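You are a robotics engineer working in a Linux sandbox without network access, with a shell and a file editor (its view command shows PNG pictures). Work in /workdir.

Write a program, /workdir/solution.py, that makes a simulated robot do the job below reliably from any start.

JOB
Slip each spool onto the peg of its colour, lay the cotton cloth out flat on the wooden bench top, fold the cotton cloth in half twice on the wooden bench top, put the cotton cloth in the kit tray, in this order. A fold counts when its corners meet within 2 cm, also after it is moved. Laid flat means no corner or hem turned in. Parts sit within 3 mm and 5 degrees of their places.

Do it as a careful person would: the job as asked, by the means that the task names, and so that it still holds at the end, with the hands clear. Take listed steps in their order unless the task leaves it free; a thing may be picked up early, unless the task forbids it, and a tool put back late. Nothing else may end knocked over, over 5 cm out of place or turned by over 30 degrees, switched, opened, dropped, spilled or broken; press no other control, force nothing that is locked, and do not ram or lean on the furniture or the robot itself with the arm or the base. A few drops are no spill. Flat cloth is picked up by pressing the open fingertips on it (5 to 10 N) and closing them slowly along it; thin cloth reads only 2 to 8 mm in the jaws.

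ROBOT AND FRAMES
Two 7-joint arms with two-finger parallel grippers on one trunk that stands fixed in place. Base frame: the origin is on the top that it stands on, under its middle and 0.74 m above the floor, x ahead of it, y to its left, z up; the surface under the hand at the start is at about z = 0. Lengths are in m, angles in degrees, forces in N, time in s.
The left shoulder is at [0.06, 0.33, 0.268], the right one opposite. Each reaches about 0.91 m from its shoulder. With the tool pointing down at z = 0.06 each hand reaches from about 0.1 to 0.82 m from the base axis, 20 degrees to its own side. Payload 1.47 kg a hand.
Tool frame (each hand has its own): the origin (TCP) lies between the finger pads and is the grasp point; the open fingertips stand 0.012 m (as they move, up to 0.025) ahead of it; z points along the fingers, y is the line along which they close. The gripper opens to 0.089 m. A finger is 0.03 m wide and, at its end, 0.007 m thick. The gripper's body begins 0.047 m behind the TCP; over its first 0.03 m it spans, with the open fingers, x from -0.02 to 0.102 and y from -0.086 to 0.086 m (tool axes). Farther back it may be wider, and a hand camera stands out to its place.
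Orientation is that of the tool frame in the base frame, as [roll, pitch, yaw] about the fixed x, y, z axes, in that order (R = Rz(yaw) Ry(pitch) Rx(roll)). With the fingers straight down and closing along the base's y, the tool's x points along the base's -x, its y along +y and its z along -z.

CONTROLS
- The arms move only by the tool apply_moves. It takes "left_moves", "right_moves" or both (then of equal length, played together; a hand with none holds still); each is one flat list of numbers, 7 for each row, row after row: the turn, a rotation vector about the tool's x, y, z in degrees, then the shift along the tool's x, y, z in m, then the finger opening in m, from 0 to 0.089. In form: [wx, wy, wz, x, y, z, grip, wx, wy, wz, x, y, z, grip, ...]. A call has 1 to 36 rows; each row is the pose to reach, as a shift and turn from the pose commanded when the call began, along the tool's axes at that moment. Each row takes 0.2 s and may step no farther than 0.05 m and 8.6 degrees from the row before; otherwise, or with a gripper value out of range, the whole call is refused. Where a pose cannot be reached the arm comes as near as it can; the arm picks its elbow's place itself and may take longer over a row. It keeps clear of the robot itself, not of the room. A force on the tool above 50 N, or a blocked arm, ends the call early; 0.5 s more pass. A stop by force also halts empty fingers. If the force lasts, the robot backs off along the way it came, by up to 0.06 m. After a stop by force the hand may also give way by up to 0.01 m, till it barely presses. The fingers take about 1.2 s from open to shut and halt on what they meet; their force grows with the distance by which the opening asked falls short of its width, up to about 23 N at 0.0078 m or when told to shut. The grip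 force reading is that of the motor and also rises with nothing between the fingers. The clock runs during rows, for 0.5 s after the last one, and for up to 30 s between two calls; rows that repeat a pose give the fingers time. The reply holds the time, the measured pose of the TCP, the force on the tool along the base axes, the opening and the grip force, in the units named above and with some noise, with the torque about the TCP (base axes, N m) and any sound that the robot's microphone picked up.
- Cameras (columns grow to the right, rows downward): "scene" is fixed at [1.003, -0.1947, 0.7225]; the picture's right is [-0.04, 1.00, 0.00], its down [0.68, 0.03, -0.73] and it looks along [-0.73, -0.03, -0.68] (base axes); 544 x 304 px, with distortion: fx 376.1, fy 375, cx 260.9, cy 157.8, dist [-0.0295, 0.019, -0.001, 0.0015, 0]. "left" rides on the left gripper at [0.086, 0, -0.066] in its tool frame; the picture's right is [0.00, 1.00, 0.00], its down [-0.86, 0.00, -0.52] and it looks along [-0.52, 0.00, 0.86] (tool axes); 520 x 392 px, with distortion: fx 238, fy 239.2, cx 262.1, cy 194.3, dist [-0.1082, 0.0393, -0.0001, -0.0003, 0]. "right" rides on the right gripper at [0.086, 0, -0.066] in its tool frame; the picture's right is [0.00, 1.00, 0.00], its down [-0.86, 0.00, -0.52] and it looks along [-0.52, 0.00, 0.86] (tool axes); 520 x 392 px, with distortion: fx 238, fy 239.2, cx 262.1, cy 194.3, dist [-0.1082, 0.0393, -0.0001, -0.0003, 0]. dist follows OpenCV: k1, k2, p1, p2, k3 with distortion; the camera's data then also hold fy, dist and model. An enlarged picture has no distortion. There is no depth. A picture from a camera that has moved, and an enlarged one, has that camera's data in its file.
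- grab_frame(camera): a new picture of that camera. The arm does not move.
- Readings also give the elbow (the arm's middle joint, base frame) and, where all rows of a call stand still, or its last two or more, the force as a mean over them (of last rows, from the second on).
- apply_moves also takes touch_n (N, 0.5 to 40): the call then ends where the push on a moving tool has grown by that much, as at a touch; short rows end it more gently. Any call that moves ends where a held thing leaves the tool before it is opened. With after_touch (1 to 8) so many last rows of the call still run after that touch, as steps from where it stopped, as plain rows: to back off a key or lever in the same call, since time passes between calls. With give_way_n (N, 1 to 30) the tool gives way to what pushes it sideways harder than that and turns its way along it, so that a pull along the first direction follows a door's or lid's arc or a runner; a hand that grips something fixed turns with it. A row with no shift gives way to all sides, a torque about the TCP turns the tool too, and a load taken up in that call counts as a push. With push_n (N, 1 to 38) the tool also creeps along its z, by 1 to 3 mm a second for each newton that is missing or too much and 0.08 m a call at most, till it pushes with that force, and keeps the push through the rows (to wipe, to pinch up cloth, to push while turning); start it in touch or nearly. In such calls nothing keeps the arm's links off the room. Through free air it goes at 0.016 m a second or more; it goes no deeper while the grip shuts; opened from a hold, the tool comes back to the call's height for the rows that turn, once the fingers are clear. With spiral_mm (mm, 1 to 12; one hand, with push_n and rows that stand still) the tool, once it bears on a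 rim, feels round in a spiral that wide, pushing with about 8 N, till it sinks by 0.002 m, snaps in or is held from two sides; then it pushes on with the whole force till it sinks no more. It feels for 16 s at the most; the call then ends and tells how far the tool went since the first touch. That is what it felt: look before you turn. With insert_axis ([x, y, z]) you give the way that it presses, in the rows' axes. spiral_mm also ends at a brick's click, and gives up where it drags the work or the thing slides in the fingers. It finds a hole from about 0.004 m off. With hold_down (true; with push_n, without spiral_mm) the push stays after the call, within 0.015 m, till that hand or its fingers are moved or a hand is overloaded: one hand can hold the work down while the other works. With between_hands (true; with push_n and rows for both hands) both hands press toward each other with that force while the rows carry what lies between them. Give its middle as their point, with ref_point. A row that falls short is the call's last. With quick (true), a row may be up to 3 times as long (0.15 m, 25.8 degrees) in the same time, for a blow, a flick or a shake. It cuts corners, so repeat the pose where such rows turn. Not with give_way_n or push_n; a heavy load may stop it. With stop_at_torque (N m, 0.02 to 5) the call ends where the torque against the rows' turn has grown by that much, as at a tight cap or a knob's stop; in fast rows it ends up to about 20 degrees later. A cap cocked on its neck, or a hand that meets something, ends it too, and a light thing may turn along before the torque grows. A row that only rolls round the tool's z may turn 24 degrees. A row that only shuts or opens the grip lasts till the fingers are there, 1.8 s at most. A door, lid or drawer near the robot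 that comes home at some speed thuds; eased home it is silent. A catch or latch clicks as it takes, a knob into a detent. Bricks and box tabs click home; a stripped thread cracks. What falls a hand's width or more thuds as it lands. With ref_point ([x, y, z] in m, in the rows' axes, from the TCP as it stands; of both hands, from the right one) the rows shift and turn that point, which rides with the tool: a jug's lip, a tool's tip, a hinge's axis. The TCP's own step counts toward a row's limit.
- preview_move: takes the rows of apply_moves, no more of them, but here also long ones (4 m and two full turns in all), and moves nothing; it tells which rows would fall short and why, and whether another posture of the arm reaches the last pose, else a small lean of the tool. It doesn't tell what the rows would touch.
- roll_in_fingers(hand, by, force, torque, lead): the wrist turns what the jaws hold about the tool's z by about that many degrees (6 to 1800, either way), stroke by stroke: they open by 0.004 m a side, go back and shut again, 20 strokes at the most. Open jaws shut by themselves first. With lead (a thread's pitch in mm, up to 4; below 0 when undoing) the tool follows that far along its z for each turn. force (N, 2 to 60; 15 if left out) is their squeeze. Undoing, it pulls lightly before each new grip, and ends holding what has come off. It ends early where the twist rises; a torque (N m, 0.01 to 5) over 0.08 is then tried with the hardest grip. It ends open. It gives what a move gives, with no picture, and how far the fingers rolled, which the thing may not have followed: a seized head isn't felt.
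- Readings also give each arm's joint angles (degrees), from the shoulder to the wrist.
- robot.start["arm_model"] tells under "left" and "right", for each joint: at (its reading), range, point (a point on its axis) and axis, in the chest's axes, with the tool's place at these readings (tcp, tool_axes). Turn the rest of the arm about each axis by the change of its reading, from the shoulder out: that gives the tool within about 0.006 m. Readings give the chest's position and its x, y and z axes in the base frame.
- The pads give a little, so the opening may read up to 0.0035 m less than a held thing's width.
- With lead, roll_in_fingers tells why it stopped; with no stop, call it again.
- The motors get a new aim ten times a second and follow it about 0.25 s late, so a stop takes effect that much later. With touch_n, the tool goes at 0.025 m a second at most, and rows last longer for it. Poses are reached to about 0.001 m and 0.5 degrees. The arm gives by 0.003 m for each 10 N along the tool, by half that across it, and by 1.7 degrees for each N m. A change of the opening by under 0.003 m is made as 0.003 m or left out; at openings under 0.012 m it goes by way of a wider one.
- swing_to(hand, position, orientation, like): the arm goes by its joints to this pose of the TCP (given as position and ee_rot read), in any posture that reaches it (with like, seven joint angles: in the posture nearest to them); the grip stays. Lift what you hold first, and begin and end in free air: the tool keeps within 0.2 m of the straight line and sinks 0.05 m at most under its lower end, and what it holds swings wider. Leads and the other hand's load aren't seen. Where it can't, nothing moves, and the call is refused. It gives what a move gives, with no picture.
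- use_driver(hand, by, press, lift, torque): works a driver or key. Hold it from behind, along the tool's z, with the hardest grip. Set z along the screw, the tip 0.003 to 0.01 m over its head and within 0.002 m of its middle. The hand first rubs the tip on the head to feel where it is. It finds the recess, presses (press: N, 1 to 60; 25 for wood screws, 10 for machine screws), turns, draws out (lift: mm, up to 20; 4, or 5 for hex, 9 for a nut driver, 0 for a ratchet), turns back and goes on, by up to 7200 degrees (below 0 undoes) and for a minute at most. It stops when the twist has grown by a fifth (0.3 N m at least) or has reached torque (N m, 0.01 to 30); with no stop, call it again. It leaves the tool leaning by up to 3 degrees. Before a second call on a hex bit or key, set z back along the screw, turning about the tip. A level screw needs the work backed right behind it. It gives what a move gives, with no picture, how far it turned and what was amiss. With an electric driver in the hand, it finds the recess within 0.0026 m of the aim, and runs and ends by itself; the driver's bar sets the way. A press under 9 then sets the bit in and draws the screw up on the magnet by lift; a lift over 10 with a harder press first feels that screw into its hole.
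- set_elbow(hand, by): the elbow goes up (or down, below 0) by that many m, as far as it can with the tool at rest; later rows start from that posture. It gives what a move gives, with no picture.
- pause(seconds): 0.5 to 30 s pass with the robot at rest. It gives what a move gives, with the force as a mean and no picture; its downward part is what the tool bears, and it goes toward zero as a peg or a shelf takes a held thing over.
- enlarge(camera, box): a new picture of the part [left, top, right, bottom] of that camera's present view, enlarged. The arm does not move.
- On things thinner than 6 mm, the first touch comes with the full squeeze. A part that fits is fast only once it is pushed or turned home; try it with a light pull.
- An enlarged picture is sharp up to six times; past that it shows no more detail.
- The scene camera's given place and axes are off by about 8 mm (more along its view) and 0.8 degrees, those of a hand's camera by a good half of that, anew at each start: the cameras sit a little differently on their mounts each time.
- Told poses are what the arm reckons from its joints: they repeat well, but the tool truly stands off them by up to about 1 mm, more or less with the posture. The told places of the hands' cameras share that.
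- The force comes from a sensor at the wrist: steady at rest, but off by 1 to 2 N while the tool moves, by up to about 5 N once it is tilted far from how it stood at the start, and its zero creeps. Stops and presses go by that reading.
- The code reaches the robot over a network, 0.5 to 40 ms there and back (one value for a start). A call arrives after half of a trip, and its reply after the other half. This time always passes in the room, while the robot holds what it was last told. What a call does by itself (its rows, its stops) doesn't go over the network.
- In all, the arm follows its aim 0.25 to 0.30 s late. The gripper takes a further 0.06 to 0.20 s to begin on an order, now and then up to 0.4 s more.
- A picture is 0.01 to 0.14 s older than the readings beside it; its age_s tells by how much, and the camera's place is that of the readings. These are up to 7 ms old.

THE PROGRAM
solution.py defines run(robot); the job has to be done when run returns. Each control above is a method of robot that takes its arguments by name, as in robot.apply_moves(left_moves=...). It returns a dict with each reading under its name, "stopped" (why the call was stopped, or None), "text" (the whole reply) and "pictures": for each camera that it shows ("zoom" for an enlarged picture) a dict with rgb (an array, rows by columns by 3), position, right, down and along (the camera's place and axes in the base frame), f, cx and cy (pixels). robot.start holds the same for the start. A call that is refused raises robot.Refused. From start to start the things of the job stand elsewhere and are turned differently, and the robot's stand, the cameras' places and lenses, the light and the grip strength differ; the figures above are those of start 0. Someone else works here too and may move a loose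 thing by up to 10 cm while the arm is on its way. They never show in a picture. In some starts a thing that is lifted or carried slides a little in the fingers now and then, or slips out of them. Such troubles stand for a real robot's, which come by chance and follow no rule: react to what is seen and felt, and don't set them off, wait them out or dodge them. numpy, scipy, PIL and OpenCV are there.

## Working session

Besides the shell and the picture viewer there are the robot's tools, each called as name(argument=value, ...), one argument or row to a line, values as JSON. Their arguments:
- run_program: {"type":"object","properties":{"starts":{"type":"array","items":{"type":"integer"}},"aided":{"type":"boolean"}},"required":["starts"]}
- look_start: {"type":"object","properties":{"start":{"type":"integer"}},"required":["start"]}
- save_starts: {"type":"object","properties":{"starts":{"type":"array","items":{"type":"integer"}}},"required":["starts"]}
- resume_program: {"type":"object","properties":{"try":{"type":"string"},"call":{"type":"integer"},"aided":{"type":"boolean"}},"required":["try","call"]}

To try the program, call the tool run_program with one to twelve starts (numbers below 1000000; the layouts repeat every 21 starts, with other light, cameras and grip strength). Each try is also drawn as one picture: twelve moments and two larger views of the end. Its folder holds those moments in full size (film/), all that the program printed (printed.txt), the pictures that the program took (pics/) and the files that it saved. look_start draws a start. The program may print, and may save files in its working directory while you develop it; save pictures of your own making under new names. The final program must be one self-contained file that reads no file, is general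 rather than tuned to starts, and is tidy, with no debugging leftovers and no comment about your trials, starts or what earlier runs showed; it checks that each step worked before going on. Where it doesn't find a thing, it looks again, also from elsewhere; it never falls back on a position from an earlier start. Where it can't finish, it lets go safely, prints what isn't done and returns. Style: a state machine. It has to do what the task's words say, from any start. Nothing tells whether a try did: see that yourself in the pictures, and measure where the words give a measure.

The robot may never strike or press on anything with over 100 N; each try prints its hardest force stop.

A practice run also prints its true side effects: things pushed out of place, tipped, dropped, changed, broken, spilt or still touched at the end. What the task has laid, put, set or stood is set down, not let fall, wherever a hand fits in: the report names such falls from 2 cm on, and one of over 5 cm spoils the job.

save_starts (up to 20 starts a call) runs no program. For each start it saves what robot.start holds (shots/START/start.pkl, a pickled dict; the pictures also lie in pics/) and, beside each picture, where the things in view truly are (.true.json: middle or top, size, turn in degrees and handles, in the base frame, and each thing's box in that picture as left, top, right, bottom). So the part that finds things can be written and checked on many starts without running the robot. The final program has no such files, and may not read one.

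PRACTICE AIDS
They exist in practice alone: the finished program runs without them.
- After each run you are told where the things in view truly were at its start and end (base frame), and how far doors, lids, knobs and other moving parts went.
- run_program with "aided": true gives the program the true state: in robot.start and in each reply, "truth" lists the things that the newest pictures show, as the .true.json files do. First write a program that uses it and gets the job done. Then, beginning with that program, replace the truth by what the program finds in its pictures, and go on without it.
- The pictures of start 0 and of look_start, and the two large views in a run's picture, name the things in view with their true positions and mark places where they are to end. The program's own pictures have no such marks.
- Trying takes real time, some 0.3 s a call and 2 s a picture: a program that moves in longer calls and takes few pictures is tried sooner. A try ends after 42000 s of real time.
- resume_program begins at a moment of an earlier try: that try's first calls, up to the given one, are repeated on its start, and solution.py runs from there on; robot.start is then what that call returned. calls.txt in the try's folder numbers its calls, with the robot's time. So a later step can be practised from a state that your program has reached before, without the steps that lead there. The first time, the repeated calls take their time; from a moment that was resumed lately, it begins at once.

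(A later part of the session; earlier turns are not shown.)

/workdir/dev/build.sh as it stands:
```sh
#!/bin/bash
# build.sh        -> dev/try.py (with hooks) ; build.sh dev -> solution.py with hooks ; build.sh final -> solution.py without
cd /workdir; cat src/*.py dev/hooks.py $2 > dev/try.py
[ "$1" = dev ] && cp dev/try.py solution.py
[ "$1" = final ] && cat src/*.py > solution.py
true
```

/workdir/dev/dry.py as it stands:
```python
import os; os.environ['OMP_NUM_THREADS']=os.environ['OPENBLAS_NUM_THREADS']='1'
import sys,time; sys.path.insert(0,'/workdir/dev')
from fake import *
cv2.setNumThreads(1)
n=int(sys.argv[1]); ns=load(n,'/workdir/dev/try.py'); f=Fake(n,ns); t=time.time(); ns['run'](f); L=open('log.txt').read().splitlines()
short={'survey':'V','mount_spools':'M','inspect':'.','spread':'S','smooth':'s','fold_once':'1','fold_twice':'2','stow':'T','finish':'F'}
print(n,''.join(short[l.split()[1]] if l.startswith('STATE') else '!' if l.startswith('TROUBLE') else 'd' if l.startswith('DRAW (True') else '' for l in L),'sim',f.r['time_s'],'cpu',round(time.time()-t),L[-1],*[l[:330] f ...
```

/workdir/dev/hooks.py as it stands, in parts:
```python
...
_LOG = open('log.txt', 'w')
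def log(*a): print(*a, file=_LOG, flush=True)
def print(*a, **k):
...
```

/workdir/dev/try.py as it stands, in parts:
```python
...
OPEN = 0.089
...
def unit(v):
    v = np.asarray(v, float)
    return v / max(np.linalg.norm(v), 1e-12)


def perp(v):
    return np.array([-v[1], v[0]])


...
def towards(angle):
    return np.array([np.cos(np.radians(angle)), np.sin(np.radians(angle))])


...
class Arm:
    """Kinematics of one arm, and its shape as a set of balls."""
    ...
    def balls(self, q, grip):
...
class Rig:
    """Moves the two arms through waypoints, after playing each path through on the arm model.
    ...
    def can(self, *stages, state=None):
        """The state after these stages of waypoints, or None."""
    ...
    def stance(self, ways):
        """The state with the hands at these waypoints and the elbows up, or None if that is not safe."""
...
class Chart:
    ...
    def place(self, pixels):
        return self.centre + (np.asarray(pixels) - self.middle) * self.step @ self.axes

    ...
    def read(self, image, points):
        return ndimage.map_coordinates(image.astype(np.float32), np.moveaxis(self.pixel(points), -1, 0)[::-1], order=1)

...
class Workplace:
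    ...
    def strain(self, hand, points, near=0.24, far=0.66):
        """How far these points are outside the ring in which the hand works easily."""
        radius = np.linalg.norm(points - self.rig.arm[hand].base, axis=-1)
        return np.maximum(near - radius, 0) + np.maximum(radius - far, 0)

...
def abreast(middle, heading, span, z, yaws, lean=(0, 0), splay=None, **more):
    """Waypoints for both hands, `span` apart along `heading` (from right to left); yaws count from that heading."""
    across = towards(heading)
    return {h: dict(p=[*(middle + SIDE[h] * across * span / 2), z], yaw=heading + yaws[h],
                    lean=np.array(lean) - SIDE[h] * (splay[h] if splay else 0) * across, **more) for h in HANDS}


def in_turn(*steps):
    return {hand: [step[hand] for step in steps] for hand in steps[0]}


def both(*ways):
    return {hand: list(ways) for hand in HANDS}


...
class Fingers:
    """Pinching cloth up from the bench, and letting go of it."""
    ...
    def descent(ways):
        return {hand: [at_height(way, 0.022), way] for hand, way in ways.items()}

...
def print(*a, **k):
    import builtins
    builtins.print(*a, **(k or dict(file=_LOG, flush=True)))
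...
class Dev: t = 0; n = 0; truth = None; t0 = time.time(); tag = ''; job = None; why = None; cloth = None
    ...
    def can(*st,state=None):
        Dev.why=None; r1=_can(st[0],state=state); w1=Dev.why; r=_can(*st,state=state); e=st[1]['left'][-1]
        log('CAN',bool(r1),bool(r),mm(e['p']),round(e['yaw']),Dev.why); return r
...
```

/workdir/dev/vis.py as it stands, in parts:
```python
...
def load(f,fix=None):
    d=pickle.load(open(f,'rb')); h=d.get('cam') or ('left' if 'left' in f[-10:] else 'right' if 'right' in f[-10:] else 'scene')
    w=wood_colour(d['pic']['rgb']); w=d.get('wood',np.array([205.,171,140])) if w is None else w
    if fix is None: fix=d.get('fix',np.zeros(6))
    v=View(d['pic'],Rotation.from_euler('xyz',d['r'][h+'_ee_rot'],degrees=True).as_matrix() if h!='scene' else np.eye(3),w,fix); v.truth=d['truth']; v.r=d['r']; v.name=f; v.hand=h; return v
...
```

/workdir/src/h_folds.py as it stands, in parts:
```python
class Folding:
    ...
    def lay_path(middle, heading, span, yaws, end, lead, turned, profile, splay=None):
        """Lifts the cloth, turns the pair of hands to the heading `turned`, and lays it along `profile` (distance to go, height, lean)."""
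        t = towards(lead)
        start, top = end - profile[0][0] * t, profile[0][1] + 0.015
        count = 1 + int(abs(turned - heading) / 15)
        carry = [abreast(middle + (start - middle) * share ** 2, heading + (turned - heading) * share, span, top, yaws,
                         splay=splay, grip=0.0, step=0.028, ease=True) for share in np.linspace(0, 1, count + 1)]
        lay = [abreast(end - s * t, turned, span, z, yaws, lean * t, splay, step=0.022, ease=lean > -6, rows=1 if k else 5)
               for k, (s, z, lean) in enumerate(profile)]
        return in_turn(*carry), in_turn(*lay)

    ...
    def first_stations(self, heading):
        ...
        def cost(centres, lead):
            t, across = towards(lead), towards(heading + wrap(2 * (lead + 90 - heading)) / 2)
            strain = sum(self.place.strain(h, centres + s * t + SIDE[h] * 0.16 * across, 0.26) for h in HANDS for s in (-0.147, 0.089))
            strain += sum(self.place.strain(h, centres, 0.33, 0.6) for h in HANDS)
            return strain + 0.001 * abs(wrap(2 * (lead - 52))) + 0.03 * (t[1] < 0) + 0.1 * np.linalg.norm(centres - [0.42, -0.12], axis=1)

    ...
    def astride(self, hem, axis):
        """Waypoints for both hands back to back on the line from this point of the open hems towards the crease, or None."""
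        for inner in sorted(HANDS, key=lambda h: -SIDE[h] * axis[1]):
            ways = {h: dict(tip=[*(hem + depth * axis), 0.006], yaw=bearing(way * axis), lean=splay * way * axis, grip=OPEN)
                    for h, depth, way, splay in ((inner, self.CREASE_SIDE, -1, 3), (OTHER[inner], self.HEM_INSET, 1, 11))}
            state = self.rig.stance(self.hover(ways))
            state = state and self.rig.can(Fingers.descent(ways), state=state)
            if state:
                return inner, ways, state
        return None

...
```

```bash
cd /workdir; python3 - <<'E'
p='/workdir/src/h_folds.py'; s=open(p).read()
s=s.replace("splay=splay, grip=0.0, step=0.028, ease=True)","splay=splay, grip=0.0, step=0.028, ease=not splay)")
s=s.replace("ease=lean > -6,","ease=not splay and lean > -6,")
s=s.replace("""            state = state and self.rig.can(Fingers.descent(ways), state=state)
            if state:
                return inner""","""            state = state and self.rig.can(Fingers.descent(ways), state=state)
            if state and self.rig.can(both(dict(z=0.21)), state=state):
                return inner""")
s=s.replace("self.place.strain(h, centres, 0.33, 0.6)","self.place.strain(h, centres, 0.43, 0.6)")
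open(p,'w').write(s)
E
sed -i "s/^def log(\*a): print(\*a, file=_LOG, flush=True)/def log(*a): print(' '.join(map(str, a)).replace('np.float64', '').replace('np.', ''), file=_LOG, flush=True)/" dev/hooks.py
cat > dev/dryall.sh <<'E'
#!/bin/bash
cd /workdir; echo ${@:-$(seq 0 20)} | tr ' ' '\n' | xargs -P 2 -I{} sh -c 'python3 dev/dry.py {} 2>&1 | tail -3' | sort -n
E
chmod +x dev/dryall.sh; dev/build.sh; time dev/dryall.sh
```

```text
0 VMM.Sd.S.s.1.2!.2!.2!.S.sS.s.1.2!.2!.2!.S.sS.s.1.2!. sim 451.9 cpu 43 Not done: cloth folded twice, cloth in the tray TROUBLE no way to lay the second fold ['fold_twice:1620', 'g:1735', 'second:1417', 'second_station:1477'] ('IK', 'left', [0.5, -0.24, 0.21], [-0.01, -0.05, -1.0], [55.0, 50.0, -3.0, 47.0, 5.0, 81.0, 124.0])
1 V!VM!M!M!M!M!M!M!M! sim 54.6 cpu 15 Not done: spools on their pegs, cloth folded twice, cloth in the tray TROUBLE the tray is not in view ['survey:1567', 'survey:868', '_any_tray:884'] ('gap', (-0.002), 'arms', (0.417), [23, 24], 'wall', [(0.04), (0.04)], [[0.39, 0.34, 0.42], [0.39, -0.26, 0.41]])
2 VMM.S.s.1.2!.2!.2!.S.s.1.2!.2!.2!.S.s.1.2!. sim 332.6 cpu 41 Not done: cloth folded twice, cloth in the tray TROUBLE no way to lay the second fold ['fold_twice:1620', 'g:1735', 'second:1417', 'second_station:1477'] ('gap', (-0.007), 'arms', (0.018), [20, 20], 'wall', [(0.165), (-0.007)], [[0.35, -0.14, 0.21], [0.24, -0.11, 0.21]])
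3 V!VMM.S.s.1.2!.2!.2!.S.s.1.2!.2!.2!.S.s.1.2!. sim 368.7 cpu 43 Not done: cloth folded twice, cloth in the tray TROUBLE the tray is not in view ['survey:1567', 'survey:868', '_any_tray:884'] ('gap', (-0.002), 'arms', (0.417), [23, 24], 'wall', [(0.04), (0.04)], [[0.39, 0.34, 0.42], [0.39, -0.26, 0.41]])
4 V!VMM.S.s.1.2!.2!.2!.S.s.1.2!.2!.2!.S.s.1.2!. sim 348.5 cpu 38 Not done: cloth folded twice, cloth in the tray TROUBLE the tray is not in view ['survey:1567', 'survey:868', '_any_tray:884'] ('gap', (-0.002), 'arms', (0.417), [23, 24], 'wall', [(0.04), (0.04)], [[0.39, 0.34, 0.42], [0.39, -0.26, 0.41]])
5 VM!M!M!M!M!M!M!M! sim 27.3 cpu 7 Not done: spools on their pegs, cloth folded twice, cloth in the tray TROUBLE no safe swing ['mount_spools:1571', 'see_tray:952', 'look:946', 'reach:375'] ('gap', (-0.009), 'arms', (0.335), [23, 24], 'wall', [(0.165), (0.155)], [[0.47, 0.19, 0.14], [0.52, -0.29, 0.2]])
6 VMM.Sd.S.s.1.2!.2!.2!.S.s.1!.S.s.1!.S.s.1!.S.s. sim 517.6 cpu 36 Not done: cloth folded twice, cloth in the tray TROUBLE no way to lay the second fold ['fold_twice:1620', 'g:1735', 'second:1417', 'second_station:1477'] ('IK', 'right', [0.34, -0.105, 0.21], [0.15, 0.11, -0.98], [32.0, -29.0, 10.0, 150.0, 2.0, 48.0, -161.0])
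7 V!V!VMM.S.s.1.2!.2!.2!.S.s.1.2!.2!.2!.S.s.1.2!. sim 345.6 cpu 38 Not done: cloth folded twice, cloth in the tray TROUBLE no safe swing ['survey:1567', 'survey:867', 'tour:859', 'reach:375'] ('gap', (-0.017), 'arms', (0.189), [24, 23], 'wall', [(0.077), (0.111)], [[0.4, 0.19, 0.33], [0.38, -0.18, 0.33]])
8 VMM.S!.S!.S!.S!.S!.S!.S!.S!.S!. sim 190.3 cpu 27 Not done: cloth folded twice, cloth in the tray TROUBLE no safe swing ['spread:1604', 'spread:1213', 'g:1735', 'lay_by:1250', 'reach:375'] ('gap', (-0.002), 'arms', (-0.002), [20, 2], 'wall', [(0.165), (0.082)], [[0.19, -0.28, 0.14], [0.38, -0.38, 0.15]])
9 VMM.S.s.1.2!.2!.2!.S.s.1.2!.2!.2!.S.s.1.2!. sim 333.5 cpu 40 Not done: cloth folded twice, cloth in the tray TROUBLE no way to lay the second fold ['fold_twice:1620', 'g:1735', 'second:1417', 'second_station:1477'] ('IK', 'right', [0.309, -0.055, 0.21], [0.14, 0.13, -0.98], [54.0, -22.0, -8.0, 145.0, -2.0, 46.0, 173.0])
10 VMM.Sd.S.s.1.2!.2!.2!.S.s.1.2!.2!.2!.S.s.1.2!. sim 371.2 cpu 48 Not done: cloth folded twice, cloth in the tray TROUBLE no way to lay the second fold ['fold_twice:1620', 'g:1735', 'second:1417', 'second_station:1477'] ('IK', 'right', [0.325, -0.148, 0.21], [0.15, 0.12, -0.98], [39.0, -35.0, -8.0, 154.0, -1.0, 50.0, 161.0])
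11 VM!M!M!M!M!M!M!M! sim 27.3 cpu 7 Not done: spools on their pegs, cloth folded twice, cloth in the tray TROUBLE no safe swing ['mount_spools:1571', 'see_tray:952', 'look:946', 'reach:375'] ('gap', (-0.009), 'arms', (0.335), [23, 24], 'wall', [(0.165), (0.155)], [[0.47, 0.19, 0.14], [0.52, -0.29, 0.2]])
12 VMM.S.s.1.2!.2!.2!.S.s!.1.2!.2!.2!.S.s!.1.2!. sim 341.9 cpu 33 Not done: cloth folded twice, cloth in the tray TROUBLE no way to lay the second fold ['fold_twice:1620', 'g:1735', 'second:1417', 'second_station:1477'] ('gap', (-0.007), 'arms', (0.017), [20, 20], 'wall', [(0.165), (0.043)], [[0.43, -0.06, 0.21], [0.33, -0.11, 0.21]])
13 VMM.S.s.1.2!.2!.2!.S.s.1.2!.2!.2!.S.s.1.2!. sim 356.3 cpu 35 Not done: cloth folded twice, cloth in the tray TROUBLE no way to lay the second fold ['fold_twice:1620', 'g:1735', 'second:1417', 'second_station:1477'] ('IK', 'left', [0.307, -0.022, 0.062], [0.3, 0.0, -0.95], [57.0, 4.0, -2.0, 141.0, -20.0, 28.0, 172.0])
14 V!VMM.S.s.1.2!.2!.2!.S.s.1.2!.2!.2!.S.s.1.2!. sim 348.2 cpu 35 Not done: cloth folded twice, cloth in the tray TROUBLE no safe swing ['survey:1567', 'survey:867', 'tour:859', 'reach:375'] ('gap', (-0.0), 'arms', (0.466), [24, 21], 'wall', [(0.121), (0.098)], [[0.46, 0.39, 0.29], [0.4, -0.24, 0.28]])
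15 VMM.S.s.1.2!.2!.2!.S.s.1.2!.2!.2!.S.s.1.2!. sim 364.3 cpu 34 Not done: cloth folded twice, cloth in the tray TROUBLE no way to lay the second fold ['fold_twice:1620', 'g:1735', 'second:1417', 'second_station:1477'] ('gap', (-0.018), 'arms', (0.018), [20, 20], 'wall', [(0.141), (0.044)], [[0.28, -0.0, 0.21], [0.23, -0.1, 0.21]])
16 VMM.S.s.1.2!.2!.2!.S.s.1.2!.2!.2!.S.s.1.2!. sim 331.8 cpu 36 Not done: cloth folded twice, cloth in the tray TROUBLE no way to lay the second fold ['fold_twice:1620', 'g:1735', 'second:1417', 'second_station:1477'] ('IK', 'right', [0.338, -0.073, 0.21], [0.12, 0.15, -0.98], [36.0, -26.0, 11.0, 148.0, 4.0, 47.0, -173.0])
17 VM!MM.S.s.1.2!.2!.2!.S.s.1.2!.2!.2!.S.s.1.2!. sim 359.7 cpu 47 Not done: cloth folded twice, cloth in the tray TROUBLE no safe path ['mount_spools:1581', 'mount:1020', 'go:309', 'move:286'] ('gap', (-0.006), 'arms', (0.443), [21, 24], 'wall', [(-0.006), (0.076)], [[0.28, 0.24, 0.11], [0.43, -0.32, 0.28]])
18 V!VMM.S.s.1.2!.2!.2!.S.s.1.2!.2!.2!.S.s.1.2!. sim 360.5 cpu 46 Not done: cloth folded twice, cloth in the tray TROUBLE the tray is not in view ['survey:1567', 'survey:868', '_any_tray:884'] ('gap', (-0.002), 'arms', (0.417), [23, 24], 'wall', [(0.04), (0.04)], [[0.39, 0.34, 0.42], [0.39, -0.26, 0.41]])
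19 V!V!V! sim 0.0 cpu 0 Not done: spools on their pegs, cloth folded twice, cloth in the tray TROUBLE no safe swing ['survey:1567', 'survey:867', 'tour:859', 'reach:375'] ('gap', (-0.003), 'arms', (0.334), [24, 23], 'wall', [(0.109), (0.118)], [[0.43, 0.35, 0.3], [0.39, -0.16, 0.33]])
20 VMM.S.s.1.2!.2!.2!.S.s.1.2!.2!.2!.S.s.1.2!. sim 330.8 cpu 36 Not done: cloth folded twice, cloth in the tray TROUBLE no way to lay the second fold ['fold_twice:1620', 'g:1735', 'second:1417', 'second_station:1477'] ('IK', 'right', [0.284, -0.076, 0.062], [0.32, 0.13, -0.94], [50.0, -14.0, -6.0, 165.0, -20.0, 14.0, 163.0])
real	6m2.597s
user	11m12.937s
sys	0m16.794s
```

```bash
cd /workdir; cat > dev/t5.py <<'E'
from vis import *
class R:
    start=pickle.load(open('/workdir/shots/1/start.pkl','rb'))
g=Rig(R); g.right_edge=float(sys.argv[1]); sp={'left':int(sys.argv[2]),'right':int(sys.argv[3])}; yaws=dict(left=180,right=0)
xs=np.arange(0.30,0.53,0.04); ys=np.arange(0.05,-0.36,-0.05)
def pinch(c,phi):
    st=g.stance(abreast(c,phi,0.119,0.025,yaws,splay=sp,grip=OPEN))
    return bool(st and g.can(both(dict(z=0.21,grip=0)),state=st))
profile = [(0.285, 0.195, 0), (0.15, 0.156, 0), (0.1, 0.132, -3), (0.045, 0.085, -12), (0.015, 0.051, -20), (0, 0.031, -20)]
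def lay(c,phi,s):
    t=towards(phi+90*s); W=[abreast(c+0.08*t-d*t,phi,0.119,z,yaws,l*t,sp,grip=0) for d,z,l in profile]
    st=g.stance(W[0]); return bool(st and g.can(in_turn(*W[1:]),state=st))
phis=(30,45,60,75,90,105,120)
for name,f in (('pinch',pinch),('lay +90 (to robot)',lambda c,p:lay(c,p,1)),('lay -90',lambda c,p:lay(c,p,-1))):
    print(name,'x=',xs,'phi',phis)
    for y in ys: print('%5.2f'%y,'  '.join(''.join('#' if f(np.array([x,y]),p) else '.' for x in xs) for p in phis))
E
cd dev; (python3 t5.py -0.47 11 3 > /tmp/a.txt & python3 t5.py -0.47 3 11 > /tmp/b.txt; wait); paste /tmp/a.txt /tmp/b.txt
```

```text
pinch x= [0.3  0.34 0.38 0.42 0.46 0.5 ] phi (30, 45, 60, 75, 90, 105, 120)	pinch x= [0.3  0.34 0.38 0.42 0.46 0.5 ] phi (30, 45, 60, 75, 90, 105, 120)
 0.05 ######  ##....  .#####  ######  ######  ######  ######	 0.05 ######  ###...  .#####  .#####  ######  ######  ######
 0.00 .#####  ....##  .#####  .#####  .#####  ######  .#####	 0.00 ..####  ....##  ...###  ...###  ..####  .#####  ######
-0.05 ...#..  ...###  ...###  ...###  ..####  ..####  .#####	-0.05 ...##.  ....##  ....##  ....##  ...###  ...###  ..####
-0.10 ......  ....##  ....##  ....##  ...###  ...###  ..####	-0.10 ......  .....#  .....#  .....#  ....##  ...###  ...###
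-0.15 .....#  .....#  .....#  ....##  ....##  ...###  ...###	-0.15 ......  ......  ......  .....#  .....#  ....##  ...###
-0.20 ......  .....#  .....#  .....#  ....##  ....##  ....##	-0.20 ......  ......  ......  ......  .....#  ....##  ....##
-0.25 ......  ......  .....#  .....#  ....##  ....##  ....##	-0.25 ......  ......  ......  ......  .....#  .....#  .....#
-0.30 ......  ......  ..##..  ..###.  .#####  .#####  .#...#	-0.30 ......  ......  ......  ......  ......  ......  ......
-0.35 ......  ......  ......  .#....  .#.#..  ...#..  #.#...	-0.35 ......  ......  ......  ......  ......  ......  ......
lay +90 (to robot) x= [0.3  0.34 0.38 0.42 0.46 0.5 ] phi (30, 45, 60, 75, 90, 105, 120)	lay +90 (to robot) x= [0.3  0.34 0.38 0.42 0.46 0.5 ] phi (30, 45, 60, 75, 90, 105, 120)
 0.05 ......  ......  ......  ......  ......  ......  ......	 0.05 ......  ......  ......  ......  ......  ......  ......
 0.00 ......  ......  ......  ......  .....#  ......  ......	 0.00 ......  ......  ......  ......  .....#  ......  ......
-0.05 ......  ......  ......  ......  ......  ......  ......	-0.05 ......  ......  ......  ......  ......  ......  ......
-0.10 ......  ......  ......  ......  ......  ......  ......	-0.10 ......  ......  ......  ......  ......  ......  ......
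-0.15 ......  ......  ......  ......  ......  ......  ......	-0.15 ......  ......  ......  ......  ......  ......  ......
-0.20 ......  ......  ......  ......  ......  ......  ......	-0.20 ......  ......  ......  ......  ......  ......  ......
-0.25 ......  ......  ......  ......  ......  ......  ......	-0.25 ......  ......  ......  ......  ......  ......  ......
-0.30 ......  ......  ......  ......  ......  ......  ......	-0.30 ......  ......  ......  ......  ......  ......  ......
-0.35 ......  ......  ......  ......  ......  ......  ......	-0.35 ......  ......  ......  ......  ......  ......  ......
lay -90 x= [0.3  0.34 0.38 0.42 0.46 0.5 ] phi (30, 45, 60, 75, 90, 105, 120)	lay -90 x= [0.3  0.34 0.38 0.42 0.46 0.5 ] phi (30, 45, 60, 75, 90, 105, 120)
 0.05 ......  ......  ......  ...###  ...###  .....#  ......	 0.05 ......  ......  ......  ...###  .....#  ......  ......
 0.00 ......  ......  ......  ...###  ......  ......  ......	 0.00 ......  ......  ......  .....#  ......  ......  ......
-0.05 ......  ......  ......  ......  ......  ......  ......	-0.05 ......  ......  ......  ......  ......  ......  ......
-0.10 ......  ......  ......  ......  ......  ......  ......	-0.10 ......  ......  ......  ......  ......  ......  ......
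-0.15 ......  ......  ......  ......  ......  ......  ......	-0.15 ......  ......  ......  ......  ......  ......  ......
-0.20 ......  ......  ......  ......  ......  ......  ......	-0.20 ......  ......  ......  ......  ......  ......  ......
-0.25 ......  ......  ......  ......  ......  ......  ......	-0.25 ......  ......  ......  ......  ......  ......  ......
-0.30 ......  ......  ......  ......  ......  ......  ......	-0.30 ......  ......  ......  ......  ......  ......  ......
-0.35 ......  ......  ......  ......  ......  ......  ......	-0.35 ......  ......  ......  ......  ......  ......  ......
```

```bash
cd /workdir; cat > dev/why.py <<'E'
from vis import *
class R:
    start=pickle.load(open('/workdir/shots/1/start.pkl','rb'))
g=Rig(R); WHY=['?']
_gap=Rig.gap
def gap(self,balls):
    radii=Arm.RADII; G={'A':(np.linalg.norm(balls['left'][:, None] - balls['right'], axis=2) - radii[:, None] - radii).min()}
    beside = np.maximum(balls['right'][:, :2] - [self.RACK_FRONT, self.right_edge - 0.015], 0); G['R']=(np.linalg.norm(beside, axis=1) - radii).min()
    for h,own in balls.items():
        f=str.upper if h=='right' else str.lower
        G[f('W')]=(own[:, 0] - radii).min() - self.REAR_LIMIT
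        G[f('S')]=self.ELBOW_SWAY - abs((own[5, :2] - own[2, :2]) @ perp(unit(own[11, :2] - own[2, :2])))
        G[f('P')]=(np.linalg.norm(own[:, None] - self.POLE[:, :3], axis=2) - radii[:, None] - self.POLE[:, 3]).min()
        G[f('B')]=(np.linalg.norm(own[Arm.HAND, None] - own[:3], axis=2) - radii[Arm.HAND, None] - radii[:3]).min() + 0.015
    v=_gap(self,balls)
    if v<0: WHY[0]=min(G,key=G.get)
    return v
Rig.gap=gap
_inv=Arm.inverse
def inv(self,q,p,rot,steps=12):
    r=_inv(self,q,p,rot,steps)
    if r is None:
        lo,hi=self.low,self.high; self.low,self.high=lo-999,hi+999; r2=_inv(self,q,p,rot,steps); self.low,self.high=lo,hi
        WHY[0]=('X' if self.hand=='right' else 'x') if r2 is None else (str(1+np.argmax(np.maximum(r2-hi,lo-r2))) if self.hand=='right' else 'abcdefg'[np.argmax(np.maximum(r2-hi,lo-r2))])
    return r
Arm.inverse=inv
E
cd dev; sed -i 's/^from vis import \*/from why import */; /^class R:/,+1d; s/^g=Rig(R); //; s/else .\.. for x in xs/else WHY[0] for x in xs/' t5.py; (python3 t5.py -0.47 11 3 > /tmp/a.txt & python3 t5.py -0.52 11 3 > /tmp/b.txt; wait); paste /tmp/a.txt /tmp/b.txt; python3 -c "
from why import *
print(g.arm['right'].low,g.arm['right'].high)"
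```

```text
pinch x= [0.3  0.34 0.38 0.42 0.46 0.5 ] phi (30, 45, 60, 75, 90, 105, 120)	pinch x= [0.3  0.34 0.38 0.42 0.46 0.5 ] phi (30, 45, 60, 75, 90, 105, 120)
 0.05 ######  ##7777  7#####  ######  ######  ######  ######	 0.05 ######  ##7777  7#####  ######  ######  ######  ######
 0.00 R#####  R777##  R#####  R#####  R#####  ######  g#####	 0.00 ######  #777##  ######  ######  ######  ######  g#####
-0.05 RRR#77  777###  RRR###  RRR###  RR####  RR####  g#####	-0.05 ####77  777###  R#####  R#####  ######  ######  g#####
-0.10 RRR777  7RRR##  RRRR##  RRRR##  RRR###  RRR###  gg####	-0.10 RR#777  7R####  RR####  R#####  R#####  ######  gg####
-0.15 R777R#  RRRRR#  RRRRR#  RRRR##  RRRR##  RRR###  ggg###	-0.15 R777##  RR####  RR####  R#####  R#####  R#####  ggg###
-0.20 7RRRRx  4RRRR#  4RRRR#  RRRRR#  RRRR##  RRRR##  Rggg##	-0.20 7W###x  4W####  4W####  WW####  W#####  W#####  #ggg##
-0.25 4RRRxx  4RRRRx  4RRRR#  RRRRR#  RRRR##  RRRR##  RRgg##	-0.25 4WW#xx  4WW##x  4W####  WW####  W#####  W#####  Wggg##
-0.30 4Wxxxx  4WWxxx  4W##xx  WW###x  W#####  W#####  W#ggg#	-0.30 4Wxxxx  4WWxxx  4W##xx  WW###x  W#####  W#####  W#ggg#
-0.35 4xxxxx  4Wxxxx  WWRRxx  W#RRRx  W#R#Rx  gRR#Rx  #R#ggg	-0.35 4xxxxx  4Wxxxx  WW#xxx  W###xx  W####x  g####x  ###ggg
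lay +90 (to robot) x= [0.3  0.34 0.38 0.42 0.46 0.5 ] phi (30, 45, 60, 75, 90, 105, 120)	lay +90 (to robot) x= [0.3  0.34 0.38 0.42 0.46 0.5 ] phi (30, 45, 60, 75, 90, 105, 120)
 0.05 7777xx  7777xx  77777x  77777x  d7777X  g7ggXX  gggXXX	 0.05 7777xx  7777xx  77777x  77777x  d7777X  g7ggXX  gggXXX
 0.00 RR7xxx  R77xxx  7777xx  77777x  777g7#  gggggX  ggggXX	 0.00 777xxx  777xxx  7777xx  77777x  777g7#  gggggX  ggggXX
-0.05 RRxxxx  R7xxxx  R77xxx  7777xx  gggg77  gggggX  gggggX	-0.05 77xxxx  77xxxx  777xxx  7777xx  gggg77  gggggX  gggggX
-0.10 xxxxxx  Rxxxxx  R7xxxx  Rg77xx  RRgg7x  Rggggg  gggggX	-0.10 xxxxxx  7xxxxx  77xxxx  gg77xx  gggg7x  gggggg  gggggX
-0.15 xxxxxx  xxxxxx  Rxxxxx  RR4xxx  RRggxx  RRgggg  gggggg	-0.15 xxxxxx  xxxxxx  Wxxxxx  444xxx  4gggxx  gggggg  gggggg
-0.20 xxxxxx  xxxxxx  xxxxxx  RRxxxx  RRRxxx  RRgggx  gggggg	-0.20 xxxxxx  xxxxxx  xxxxxx  W4xxxx  44gxxx  gggggx  gggggg
-0.25 xxxxxx  xxxxxx  xxxxxx  xxxxxx  RRxxxx  RRRgxx  gggggg	-0.25 xxxxxx  xxxxxx  xxxxxx  xxxxxx  W4xxxx  ggggxx  gggggg
-0.30 xxxxxx  xxxxxx  xxxxxx  xxxxxx  4xxxxx  gggxxx  gggggx	-0.30 xxxxxx  xxxxxx  xxxxxx  xxxxxx  Wxxxxx  gggxxx  gggggx
-0.35 xxxxxx  xxxxxx  xxxxxx  xxxxxx  xxxxxx  ggxxxx  ggggxx	-0.35 xxxxxx  xxxxxx  xxxxxx  xxxxxx  xxxxxx  ggxxxx  ggggxx
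lay -90 x= [0.3  0.34 0.38 0.42 0.46 0.5 ] phi (30, 45, 60, 75, 90, 105, 120)	lay -90 x= [0.3  0.34 0.38 0.42 0.46 0.5 ] phi (30, 45, 60, 75, 90, 105, 120)
 0.05 w77777  www777  wwww77  777###  RRR###  RgRRR#  RRRRgR	 0.05 w77777  www777  wwww77  777###  ######  RgR###  RRRggX
 0.00 777777  w77777  777777  R77###  RRRRRR  RggRRR  RRRRgg	 0.00 777777  w77777  777777  P77###  RRR###  RggR##  RRRRgg
-0.05 R77777  PR7777  RRR777  R7RRRR  RRRRRR  RRgRRR  RRRRRg	-0.05 777777  P77777  777777  R7R###  RRRRR#  RRgRR#  RRRRgg
-0.10 RRR777  RRRR77  RRR77R  R7RRRR  RRRRRR  RRggRR  RWWRRg	-0.10 RR7777  RR7777  RRR77x  R7RRRx  RRRRRR  RRggR#  WWWWWg
-0.15 RRRR77  RRRRR7  RR77RR  RRRRRR  gRRRRR  SWggRR  WWWWWR	-0.15 RRR777  RRR777  RR77Rx  RRRRRR  gRRRRR  SWggWW  WWWWWg
-0.20 RRRRR7  RRRR77  RR7RRR  7RRRRR  gRWWRR  WWgggW  WWWWWg	-0.20 RRRR77  RRRR77  RR7RRR  7RRRRR  gRWWWW  WWgggW  WWWWWg
-0.25 RRRRRR  RRR77R  R7RRRR  7RWWWR  2SWWWW  SWgggW  WWWWgg	-0.25 RRRR77  RRR77x  R7RRRR  7RWWWW  2SWWWW  SWgggW  WWWWgg
-0.30 RRRRR7  RR7RRR  SRWWRR  2WWWWW  gWWWWW  WWWggg  AWWWgg	-0.30 RRRR77  RR7RRR  SRWWWW  2WWWWW  gWWWWW  WWWggg  AWWWgg
-0.35 RRR77R  R7WWRR  2WWWWW  WWWWWW  gWWWWW  AAWggg  AAAAxx	-0.35 RRR77x  R7WWWW  2WWWWW  WWWWWW  gWWWWW  AAWggg  AAAAxx
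[-175. -116. -175.   -3. -175.  -95. -175.] [175. 118. 175. 181. 175. 178. 175.]
```

```bash
cd /workdir; python3 - <<'E'
import cv2,numpy as np
ims=[cv2.imread(f'shots/{n}/pics/000_scene.png') for n in (1,5,11,20)]
cv2.imwrite('dev/v.png',np.vstack([np.hstack(ims[:2]),np.hstack(ims[2:])]))
E
```

```text
(no output)
```

View /workdir/dev/v.png

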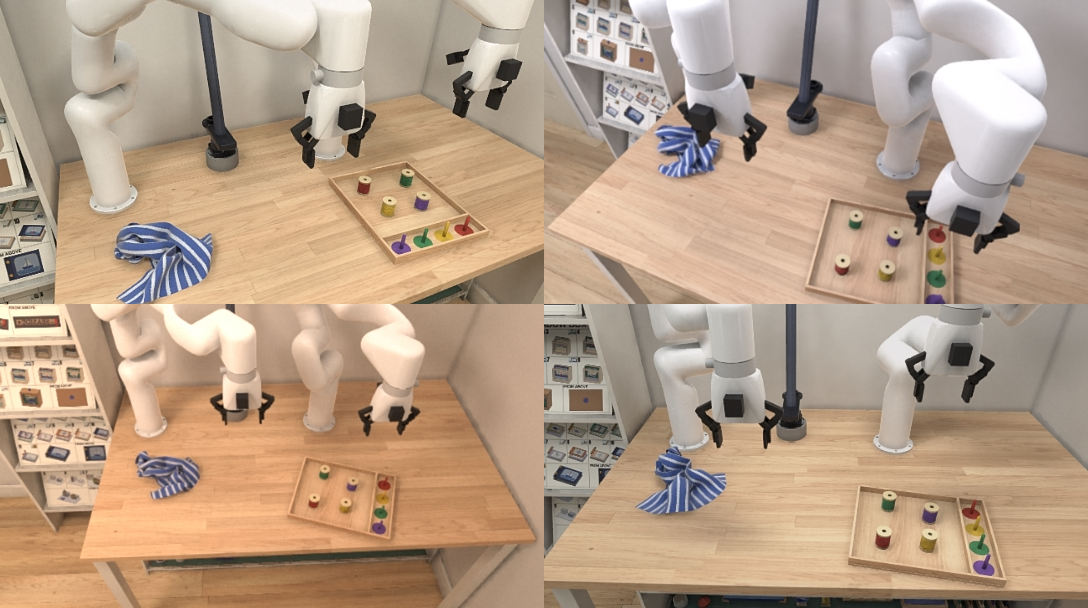

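```bash
cd /workdir/dev; sed -i 's/^phis=.*/phis=(-15,0,10,20,160,170,180)/; s/ys=np.arange(0.05,-0.36,-0.05)/ys=np.arange(0.1,-0.31,-0.05)/' t5.py; (python3 t5.py -0.47 11 3 > /tmp/a.txt & python3 t5.py -0.47 3 11 > /tmp/b.txt; wait); paste /tmp/a.txt /tmp/b.txt
```

```text
pinch x= [0.3  0.34 0.38 0.42 0.46 0.5 ] phi (-15, 0, 10, 20, 160, 170, 180)	pinch x= [0.3  0.34 0.38 0.42 0.46 0.5 ] phi (-15, 0, 10, 20, 160, 170, 180)
 0.10 AAAAAA  ##AAAA  #####A  ######  ######  ######  ######	 0.10 AAAAAA  ###AAA  ######  ######  ######  ######  #####X
 0.05 AAAAAA  ####AA  ######  ######  ######  ######  ######	 0.05 #AAAAA  #####A  ######  ######  ######  ######  ######
 0.00 #AAAAA  #####A  ######  ######  ######  ######  ######	 0.00 ##AAAA  ######  ######  R#####  ######  ######  #####A
-0.05 R#AAAA  RR####  RR####  RRR###  ######  ######  #####A	-0.05 R##AAA  RR####  RRR###  RRR###  ######  ######  ####AA
-0.10 RRRAAA  RRR##x  RRRR##  RRRR##  R#####  ######  ###AAA	-0.10 RRRAAA  RRRR##  RRRR##  RRRR##  ######  #####A  ##AAAA
-0.15 RRRRAx  RRRRxx  RRRRRx  RRRR77  RR####  R###AA  RAAAAA	-0.15 RRRRAA  RRRR#x  4RRR##  4RRR77  R#####  R##AAA  AAAAAA
-0.20 RRRxxx  4RRRxx  4RRRxx  4R7777  RR####  RRAAAA  RAAAAA	-0.20 4RRxxx  4RRRxx  44RRxx  447777  RR###A  RAAAAA  AAAAAA
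-0.25 4xxxxx  4Rxxxx  4R7777  47RRxx  RRAAAA  RAAAAA  AAAAAA	-0.25 44Rxxx  44Rxxx  44R777  44RRxx  RAAAAA  RAAAAA  AAAAAA
-0.30 4xxxxx  44xx77  44xxxx  44xxxx  AAAAAA  AAAAAA  AAAAAA	-0.30 44xxxx  44xxxx  44xxxx  44Rxxx  AAAAAA  AAAAAA  AAAAAx
lay +90 (to robot) x= [0.3  0.34 0.38 0.42 0.46 0.5 ] phi (-15, 0, 10, 20, 160, 170, 180)	lay +90 (to robot) x= [0.3  0.34 0.38 0.42 0.46 0.5 ] phi (-15, 0, 10, 20, 160, 170, 180)
 0.10 RRRRAA  RRRAAA  RRRAAx  RRAAA7  XXXXXX  XXXXXX  XXXXXX	 0.10 RRRRAA  RRRRAA  RRR#AA  RRRAAx  XXXXXX  XXXXXX  XXXXXX
 0.05 RRRRRx  RRRRxx  RRRRxx  RRR777  wwXXXX  wgXXXX  wwXXXX	 0.05 RRRRRA  RRRRRx  RRRRAx  RRR777  ggXXXX  wXXXXX  wXXXXX
 0.00 RRRRxx  RRRxxx  RRRxxx  777777  gggXXX  wwAAXX  wwwAXX	 0.00 RRRRRx  RRRRxx  RRRRxx  77777x  gggXXX  wAAXXX  wwAXXX
-0.05 RRxxxx  Wxxxxx  R77777  7Rxxxx  AAAggX  AAAAAX  A#AAAX	-0.05 RRRxxx  WWxxxx  W77777  WRxxxx  AAAgXX  AAAAXX  ##AAXX
-0.10 xxxxxx  xx7777  7xxxxx  xxxxxx  RAAAAX  AA#AAA  #AAAAA	-0.10 Wxxxxx  xxx777  xxxxxx  xxxxxx  AAAAAX  A##AAX  #AAAAA
-0.15 xxxxxx  xx7777  xxxxxx  xxxxxx  RRAAAA  R#AAAA  RAAAAA	-0.15 xxxxxx  xxx777  xxxxxx  xxxxxx  RA##AA  R#AAAA  AAAAAA
-0.20 x7777x  xxxxxx  xxxxxx  xxxxxx  RR#AAA  RRAAAA  RAAAAA	-0.20 x7777x  xxxxxx  xxxxxx  xxxxxx  RR#AAA  RAAAAA  RAAAAA
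-0.25 xxxx77  xxxxxx  xxxxxx  xxxxxx  RRRAAA  RRAAAA  RAAAAA	-0.25 xxxx77  xxxxxx  xxxxxx  xxxxxx  RRAAAA  RAAAAA  RAAAAA
-0.30 xxxxxx  xxxxxx  xxxxxx  xxxxxx  RRRAAA  RRAAAA  RAAAAA	-0.30 xxxxxx  xxxxxx  xxxxxx  xxxxxx  RRAAAA  RAAAAA  RAAAAA
lay -90 x= [0.3  0.34 0.38 0.42 0.46 0.5 ] phi (-15, 0, 10, 20, 160, 170, 180)	lay -90 x= [0.3  0.34 0.38 0.42 0.46 0.5 ] phi (-15, 0, 10, 20, 160, 170, 180)
 0.10 AAXXXX  AAAAXX  AAAAAX  AAAAAA  RRgggg  Rggggg  dd#AAA	 0.10 AAXXXX  AAAAAX  AAAAAA  wAAAAA  RRgggg  Rggggg  d#AAAA
 0.05 AAAAXX  AAAAAA  AAAAAA  777AAA  RRRggg  RRgggg  RAAAAA	 0.05 AAAAAX  AAAAAA  AAAAAA  w77777  RRRggg  RRggAA  AAAAAA
 0.00 AAAAAA  AAAAAA  7AAAAA  777777  RRRRgg  RRRAAA  RAAAAA	 0.00 AAAAAA  AAAAAA  ##7AAA  777777  RRRggg  RRAAAA  AAAAAA
-0.05 AAAAAA  AAAAAA  RR77AA  RR7777  RRRRgA  RAAAAA  AAAAAA	-0.05 AAAAAA  RAAAAA  RR7777  RR7777  RRRAAA  RAAAAA  AAAAAA
-0.10 AAAAAA  RRAAAA  RRR7xx  RRR77x  WAAAAA  AAAAAA  AAAAAx	-0.10 AAAAAA  RRRAAA  RRRR7x  RRRR7x  AAAAAA  AAAAAx  AAAAxx
-0.15 AAAAAA  RRRRAA  RRRRxx  RRRRx7  AAAAAA  AAAAxx  Axxxxx	-0.15 AAAAAA  RRRRxA  RRRRRx  RRRRR7  AAAAAx  AAxxxx  xxxxxx
-0.20 AAAAAA  RRRRxA  RRRRRx  RRRRRx  AAAxxx  xxxxxx  xxxxxx	-0.20 AAAAAA  RRRRRx  RRRRRx  RRRRRR  xxxxxx  xxxxxx  xxxxxx
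-0.25 AAAAAx  RRRRxx  RRRRRx  RRRRRR  xxxxxx  xxxxxx  xxxxxx	-0.25 RAAAAA  RRRRRx  RRRRRR  RRRRRR  xxxxxx  xxxxxx  xxxxxx
-0.30 RAAAxx  RRRRxx  RRRRRx  RRRRRR  xxxxxx  xxxxxx  xxxxxx	-0.30 RRAAAx  RRRRRx  RRRRRR  RRRRRR  xxxxxx  xxxxxx  xxxxxx
```

```bash
cd /workdir/dev; cat > t5.py <<'E'
from why import *
g.right_edge=float(sys.argv[1]); sp={'left':int(sys.argv[2]),'right':int(sys.argv[3])}; yaws=dict(left=180,right=0)
xs=np.arange(0.34,0.53,0.04); ys=np.arange(0.05,-0.31,-0.05)
profile = [(0.285, 0.195, 0), (0.15, 0.156, 0), (0.1, 0.132, -3), (0.045, 0.085, -12), (0.015, 0.051, -20), (0, 0.031, -20)]
def lay(c,phi,s,k):
    t=towards(phi+90*s); W=[abreast(c+0.08*t-d*t,phi,0.119,z,yaws,k*l*t,sp,grip=0) for d,z,l in profile]
    st=g.stance(W[0]); return bool(st and g.can(in_turn(*W[1:]),state=st))
phis=(0,60,70,80,90,100,110,170)
for k in (0,0.5):
  for s in (1,-1):
    print('lean',k,'dir',s,'x=',xs,'phi',phis)
    for y in ys: print('%5.2f'%y,'  '.join(''.join('#' if lay(np.array([x,y]),p,s,k) else WHY[0] for x in xs) for p in phis))
E
(python3 t5.py -0.47 11 3 > /tmp/a.txt & python3 t5.py -0.52 11 3 > /tmp/b.txt; wait); paste /tmp/a.txt /tmp/b.txt
```

```text
lean 0 dir 1 x= [0.34 0.38 0.42 0.46 0.5 ] phi (0, 60, 70, 80, 90, 100, 110, 170)	lean 0 dir 1 x= [0.34 0.38 0.42 0.46 0.5 ] phi (0, 60, 70, 80, 90, 100, 110, 170)
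 0.05 RRRxx  777#x  7###x  #####  ####X  ###XX  ###XX  gXXXX	 0.05 R##xx  777#x  7###x  #####  ####X  ###XX  ###XX  gXXXX
 0.00 RRxxx  77#xx  ####x  ####x  #####  ####X  ####X  w##XX	 0.00 R#xxx  77#xx  ####x  ####x  #####  ####X  ####X  w##XX
-0.05 xxxxx  ##xxx  ###xx  ####x  #####  #####  ####X  ####X	-0.05 xxxxx  ##xxx  ###xx  ####x  #####  #####  ####X  ####X
-0.10 x7777  #xxxx  ##xxx  ###xx  ####x  #####  g####  #####	-0.10 x7777  #xxxx  ##xxx  ###xx  ####x  #####  g####  #####
-0.15 x7777  xxxxx  Rxxxx  R#xxx  R##xx  R###x  R####  #####	-0.15 x7777  xxxxx  #xxxx  ##xxx  ###xx  ####x  g####  #####
-0.20 xxxxx  xxxxx  xxxxx  Rxxxx  RRxxx  RR##x  RR###  ###AA	-0.20 xxxxx  xxxxx  xxxxx  4xxxx  4#xxx  ####x  gg###  ###AA
-0.25 xxxxx  xxxxx  xxxxx  xxxxx  Rxxxx  RR#xx  RR##x  RAAAA	-0.25 xxxxx  xxxxx  xxxxx  xxxxx  4xxxx  4##xx  gg##x  AAAAA
-0.30 xxxxx  xxxxx  xxxxx  xxxxx  xxxxx  ##xxx  RgRxx  RAAAA	-0.30 xxxxx  xxxxx  xxxxx  xxxxx  xxxxx  ##xxx  gggxx  AAAAA
lean 0 dir -1 x= [0.34 0.38 0.42 0.46 0.5 ] phi (0, 60, 70, 80, 90, 100, 110, 170)	lean 0 dir -1 x= [0.34 0.38 0.42 0.46 0.5 ] phi (0, 60, 70, 80, 90, 100, 110, 170)
 0.05 AAAAA  www77  7777#  7####  RR###  gRRR#  RgRR#  R####	 0.05 AAAAA  www77  7777#  7####  #####  g####  Rg###  #####
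 0.00 AAAAA  77777  R77##  7RR##  RRRRR  gRRRR  RggRR  RRAAA	 0.00 AAAAA  77777  777##  7####  RR###  gRR##  Rgg##  ##AAA
-0.05 AAAAA  RR777  R7RR#  7RRRR  RRRRR  gRRRR  RggRR  AAAAA	-0.05 AAAAA  77777  R7###  7RR##  RRRR#  gRRR#  RggR#  AAAAA
-0.10 RAAAA  RR77R  77RRR  RRRRR  RRRRR  gRRRR  RRggR  AAAAA	-0.10 #AAAA  RR77#  77RR#  RRRR#  RRRRR  gRRRR  RRgg#  AAAAA
-0.15 RRxAA  R77RR  7RRRR  RRRRR  RRRRR  ggRRR  WWggg  AAAxx	-0.15 R#xAA  R77R#  7RRRR  RRRRR  RRRRR  ggWWW  WWggg  AAAxx
-0.20 RRRxA  R7RRR  7RRRR  RRRRR  RWWRR  ggWWW  WWWgg  xxxxx	-0.20 RRxxA  R7RRR  7RRRR  RRRRW  RWWWW  ggWWW  WWWgg  xxxxx
-0.25 RRRxx  7RRRR  RRRRR  SWWWW  SWWWW  ggWWW  WWWgg  xxxxx	-0.25 RRxxx  7RRRR  RRRWW  SWWWW  SWWWW  ggWWW  WWWgg  xxxxx
-0.30 RRRxx  RWWRR  WWWWW  WWWWW  WWWWW  gggWW  WWWgg  xxxxx	-0.30 RRxxx  RWWWW  WWWWW  WWWWW  WWWWW  gggWW  WWWgg  xxxxx
lean 0.5 dir 1 x= [0.34 0.38 0.42 0.46 0.5 ] phi (0, 60, 70, 80, 90, 100, 110, 170)	lean 0.5 dir 1 x= [0.34 0.38 0.42 0.46 0.5 ] phi (0, 60, 70, 80, 90, 100, 110, 170)
 0.05 RRRxx  7777x  7777x  77###  ####X  ###XX  gggXX  gXXXX	 0.05 RAAxx  7777x  7777x  77###  ####X  ###XX  gggXX  gXXXX
 0.00 RRxxx  777xx  7777x  77##x  #####  gg##X  ggggX  w##XX	 0.00 R#xxx  777xx  7777x  77##x  #####  gg##X  ggggX  w##XX
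-0.05 xxxxx  77xxx  777xx  ####x  g####  gg###  ggggX  ####X	-0.05 xxxxx  77xxx  777xx  ####x  g####  gg###  ggggX  ####X
-0.10 x7777  7xxxx  ##xxx  ###xx  R###x  Rg###  gggg#  AAAAA	-0.10 x7777  7xxxx  ##xxx  ###xx  ####x  gg###  gggg#  AAAAA
-0.15 x7777  xxxxx  Rxxxx  R#xxx  R##xx  RR##x  Rggg#  AAAAA	-0.15 x7777  xxxxx  4xxxx  4#xxx  4##xx  gg##x  gggg#  AAAAA
-0.20 xxxxx  xxxxx  xxxxx  Rxxxx  RRxxx  RR##x  Rgggg  RAAAA	-0.20 xxxxx  xxxxx  xxxxx  4xxxx  44xxx  gg##x  ggggg  AAAAA
-0.25 xxxxx  xxxxx  xxxxx  xxxxx  Rxxxx  RRRxx  RRggx  RAAAA	-0.25 xxxxx  xxxxx  xxxxx  xxxxx  4xxxx  gg#xx  ggggx  AAAAA
-0.30 xxxxx  xxxxx  xxxxx  xxxxx  xxxxx  ggxxx  gggxx  RAAAA	-0.30 xxxxx  xxxxx  xxxxx  xxxxx  xxxxx  ggxxx  gggxx  AAAAA
lean 0.5 dir -1 x= [0.34 0.38 0.42 0.46 0.5 ] phi (0, 60, 70, 80, 90, 100, 110, 170)	lean 0.5 dir -1 x= [0.34 0.38 0.42 0.46 0.5 ] phi (0, 60, 70, 80, 90, 100, 110, 170)
 0.05 AAAAA  www77  7777#  7####  RR###  gRRR#  RgRR#  Rgggg	 0.05 AAAAA  www77  7777#  7####  #####  g####  Rg###  #gggg
 0.00 AAAAA  77777  R77##  7RR##  RRRRR  gRRRR  RggRR  RRAAA	 0.00 AAAAA  77777  777##  7####  RR###  gRR##  Rgg##  #gAAA
-0.05 AAAAA  RR777  R7RR#  7RRRR  RRRRR  gRRRR  RggRR  AAAAA	-0.05 AAAAA  77777  R7###  7RR##  RRRR#  gRRR#  RggR#  AAAAA
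-0.10 RAAAA  RR77R  77RRR  RRRRR  RRRRR  gRRRR  RRggR  AAAAA	-0.10 #AAAA  RR77#  77RR#  RRRR#  RRRRR  gRRRR  RRgg#  AAAAA
-0.15 RRRAA  R77RR  7RRRR  RRRRR  RRRRR  ggRRR  WWggg  AAAxx	-0.15 RxxAA  R77Rx  7RRRR  RRRRR  RRRRR  ggWWW  WWggg  AAAxx
-0.20 RRRxA  R7RRR  7RRRR  RRRRR  RWWRR  ggWWW  WWWgg  xxxxx	-0.20 RRxxA  R7RRR  7RRRR  RRRRW  RWWWW  ggWWW  WWWgg  xxxxx
-0.25 RRRxx  7RRRR  RRRRR  SWWWW  SWWWW  ggWWW  WWWgg  xxxxx	-0.25 RRxxx  7RRRR  RRRWW  SWWWW  SWWWW  ggWWW  WWWgg  xxxxx
-0.30 RRRxx  RWWRR  WWWWW  WWWWW  WWWWW  gggWW  WWWgg  xxxxx	-0.30 RRxxx  RWWWW  WWWWW  WWWWW  WWWWW  gggWW  WWWgg  xxxxx
```

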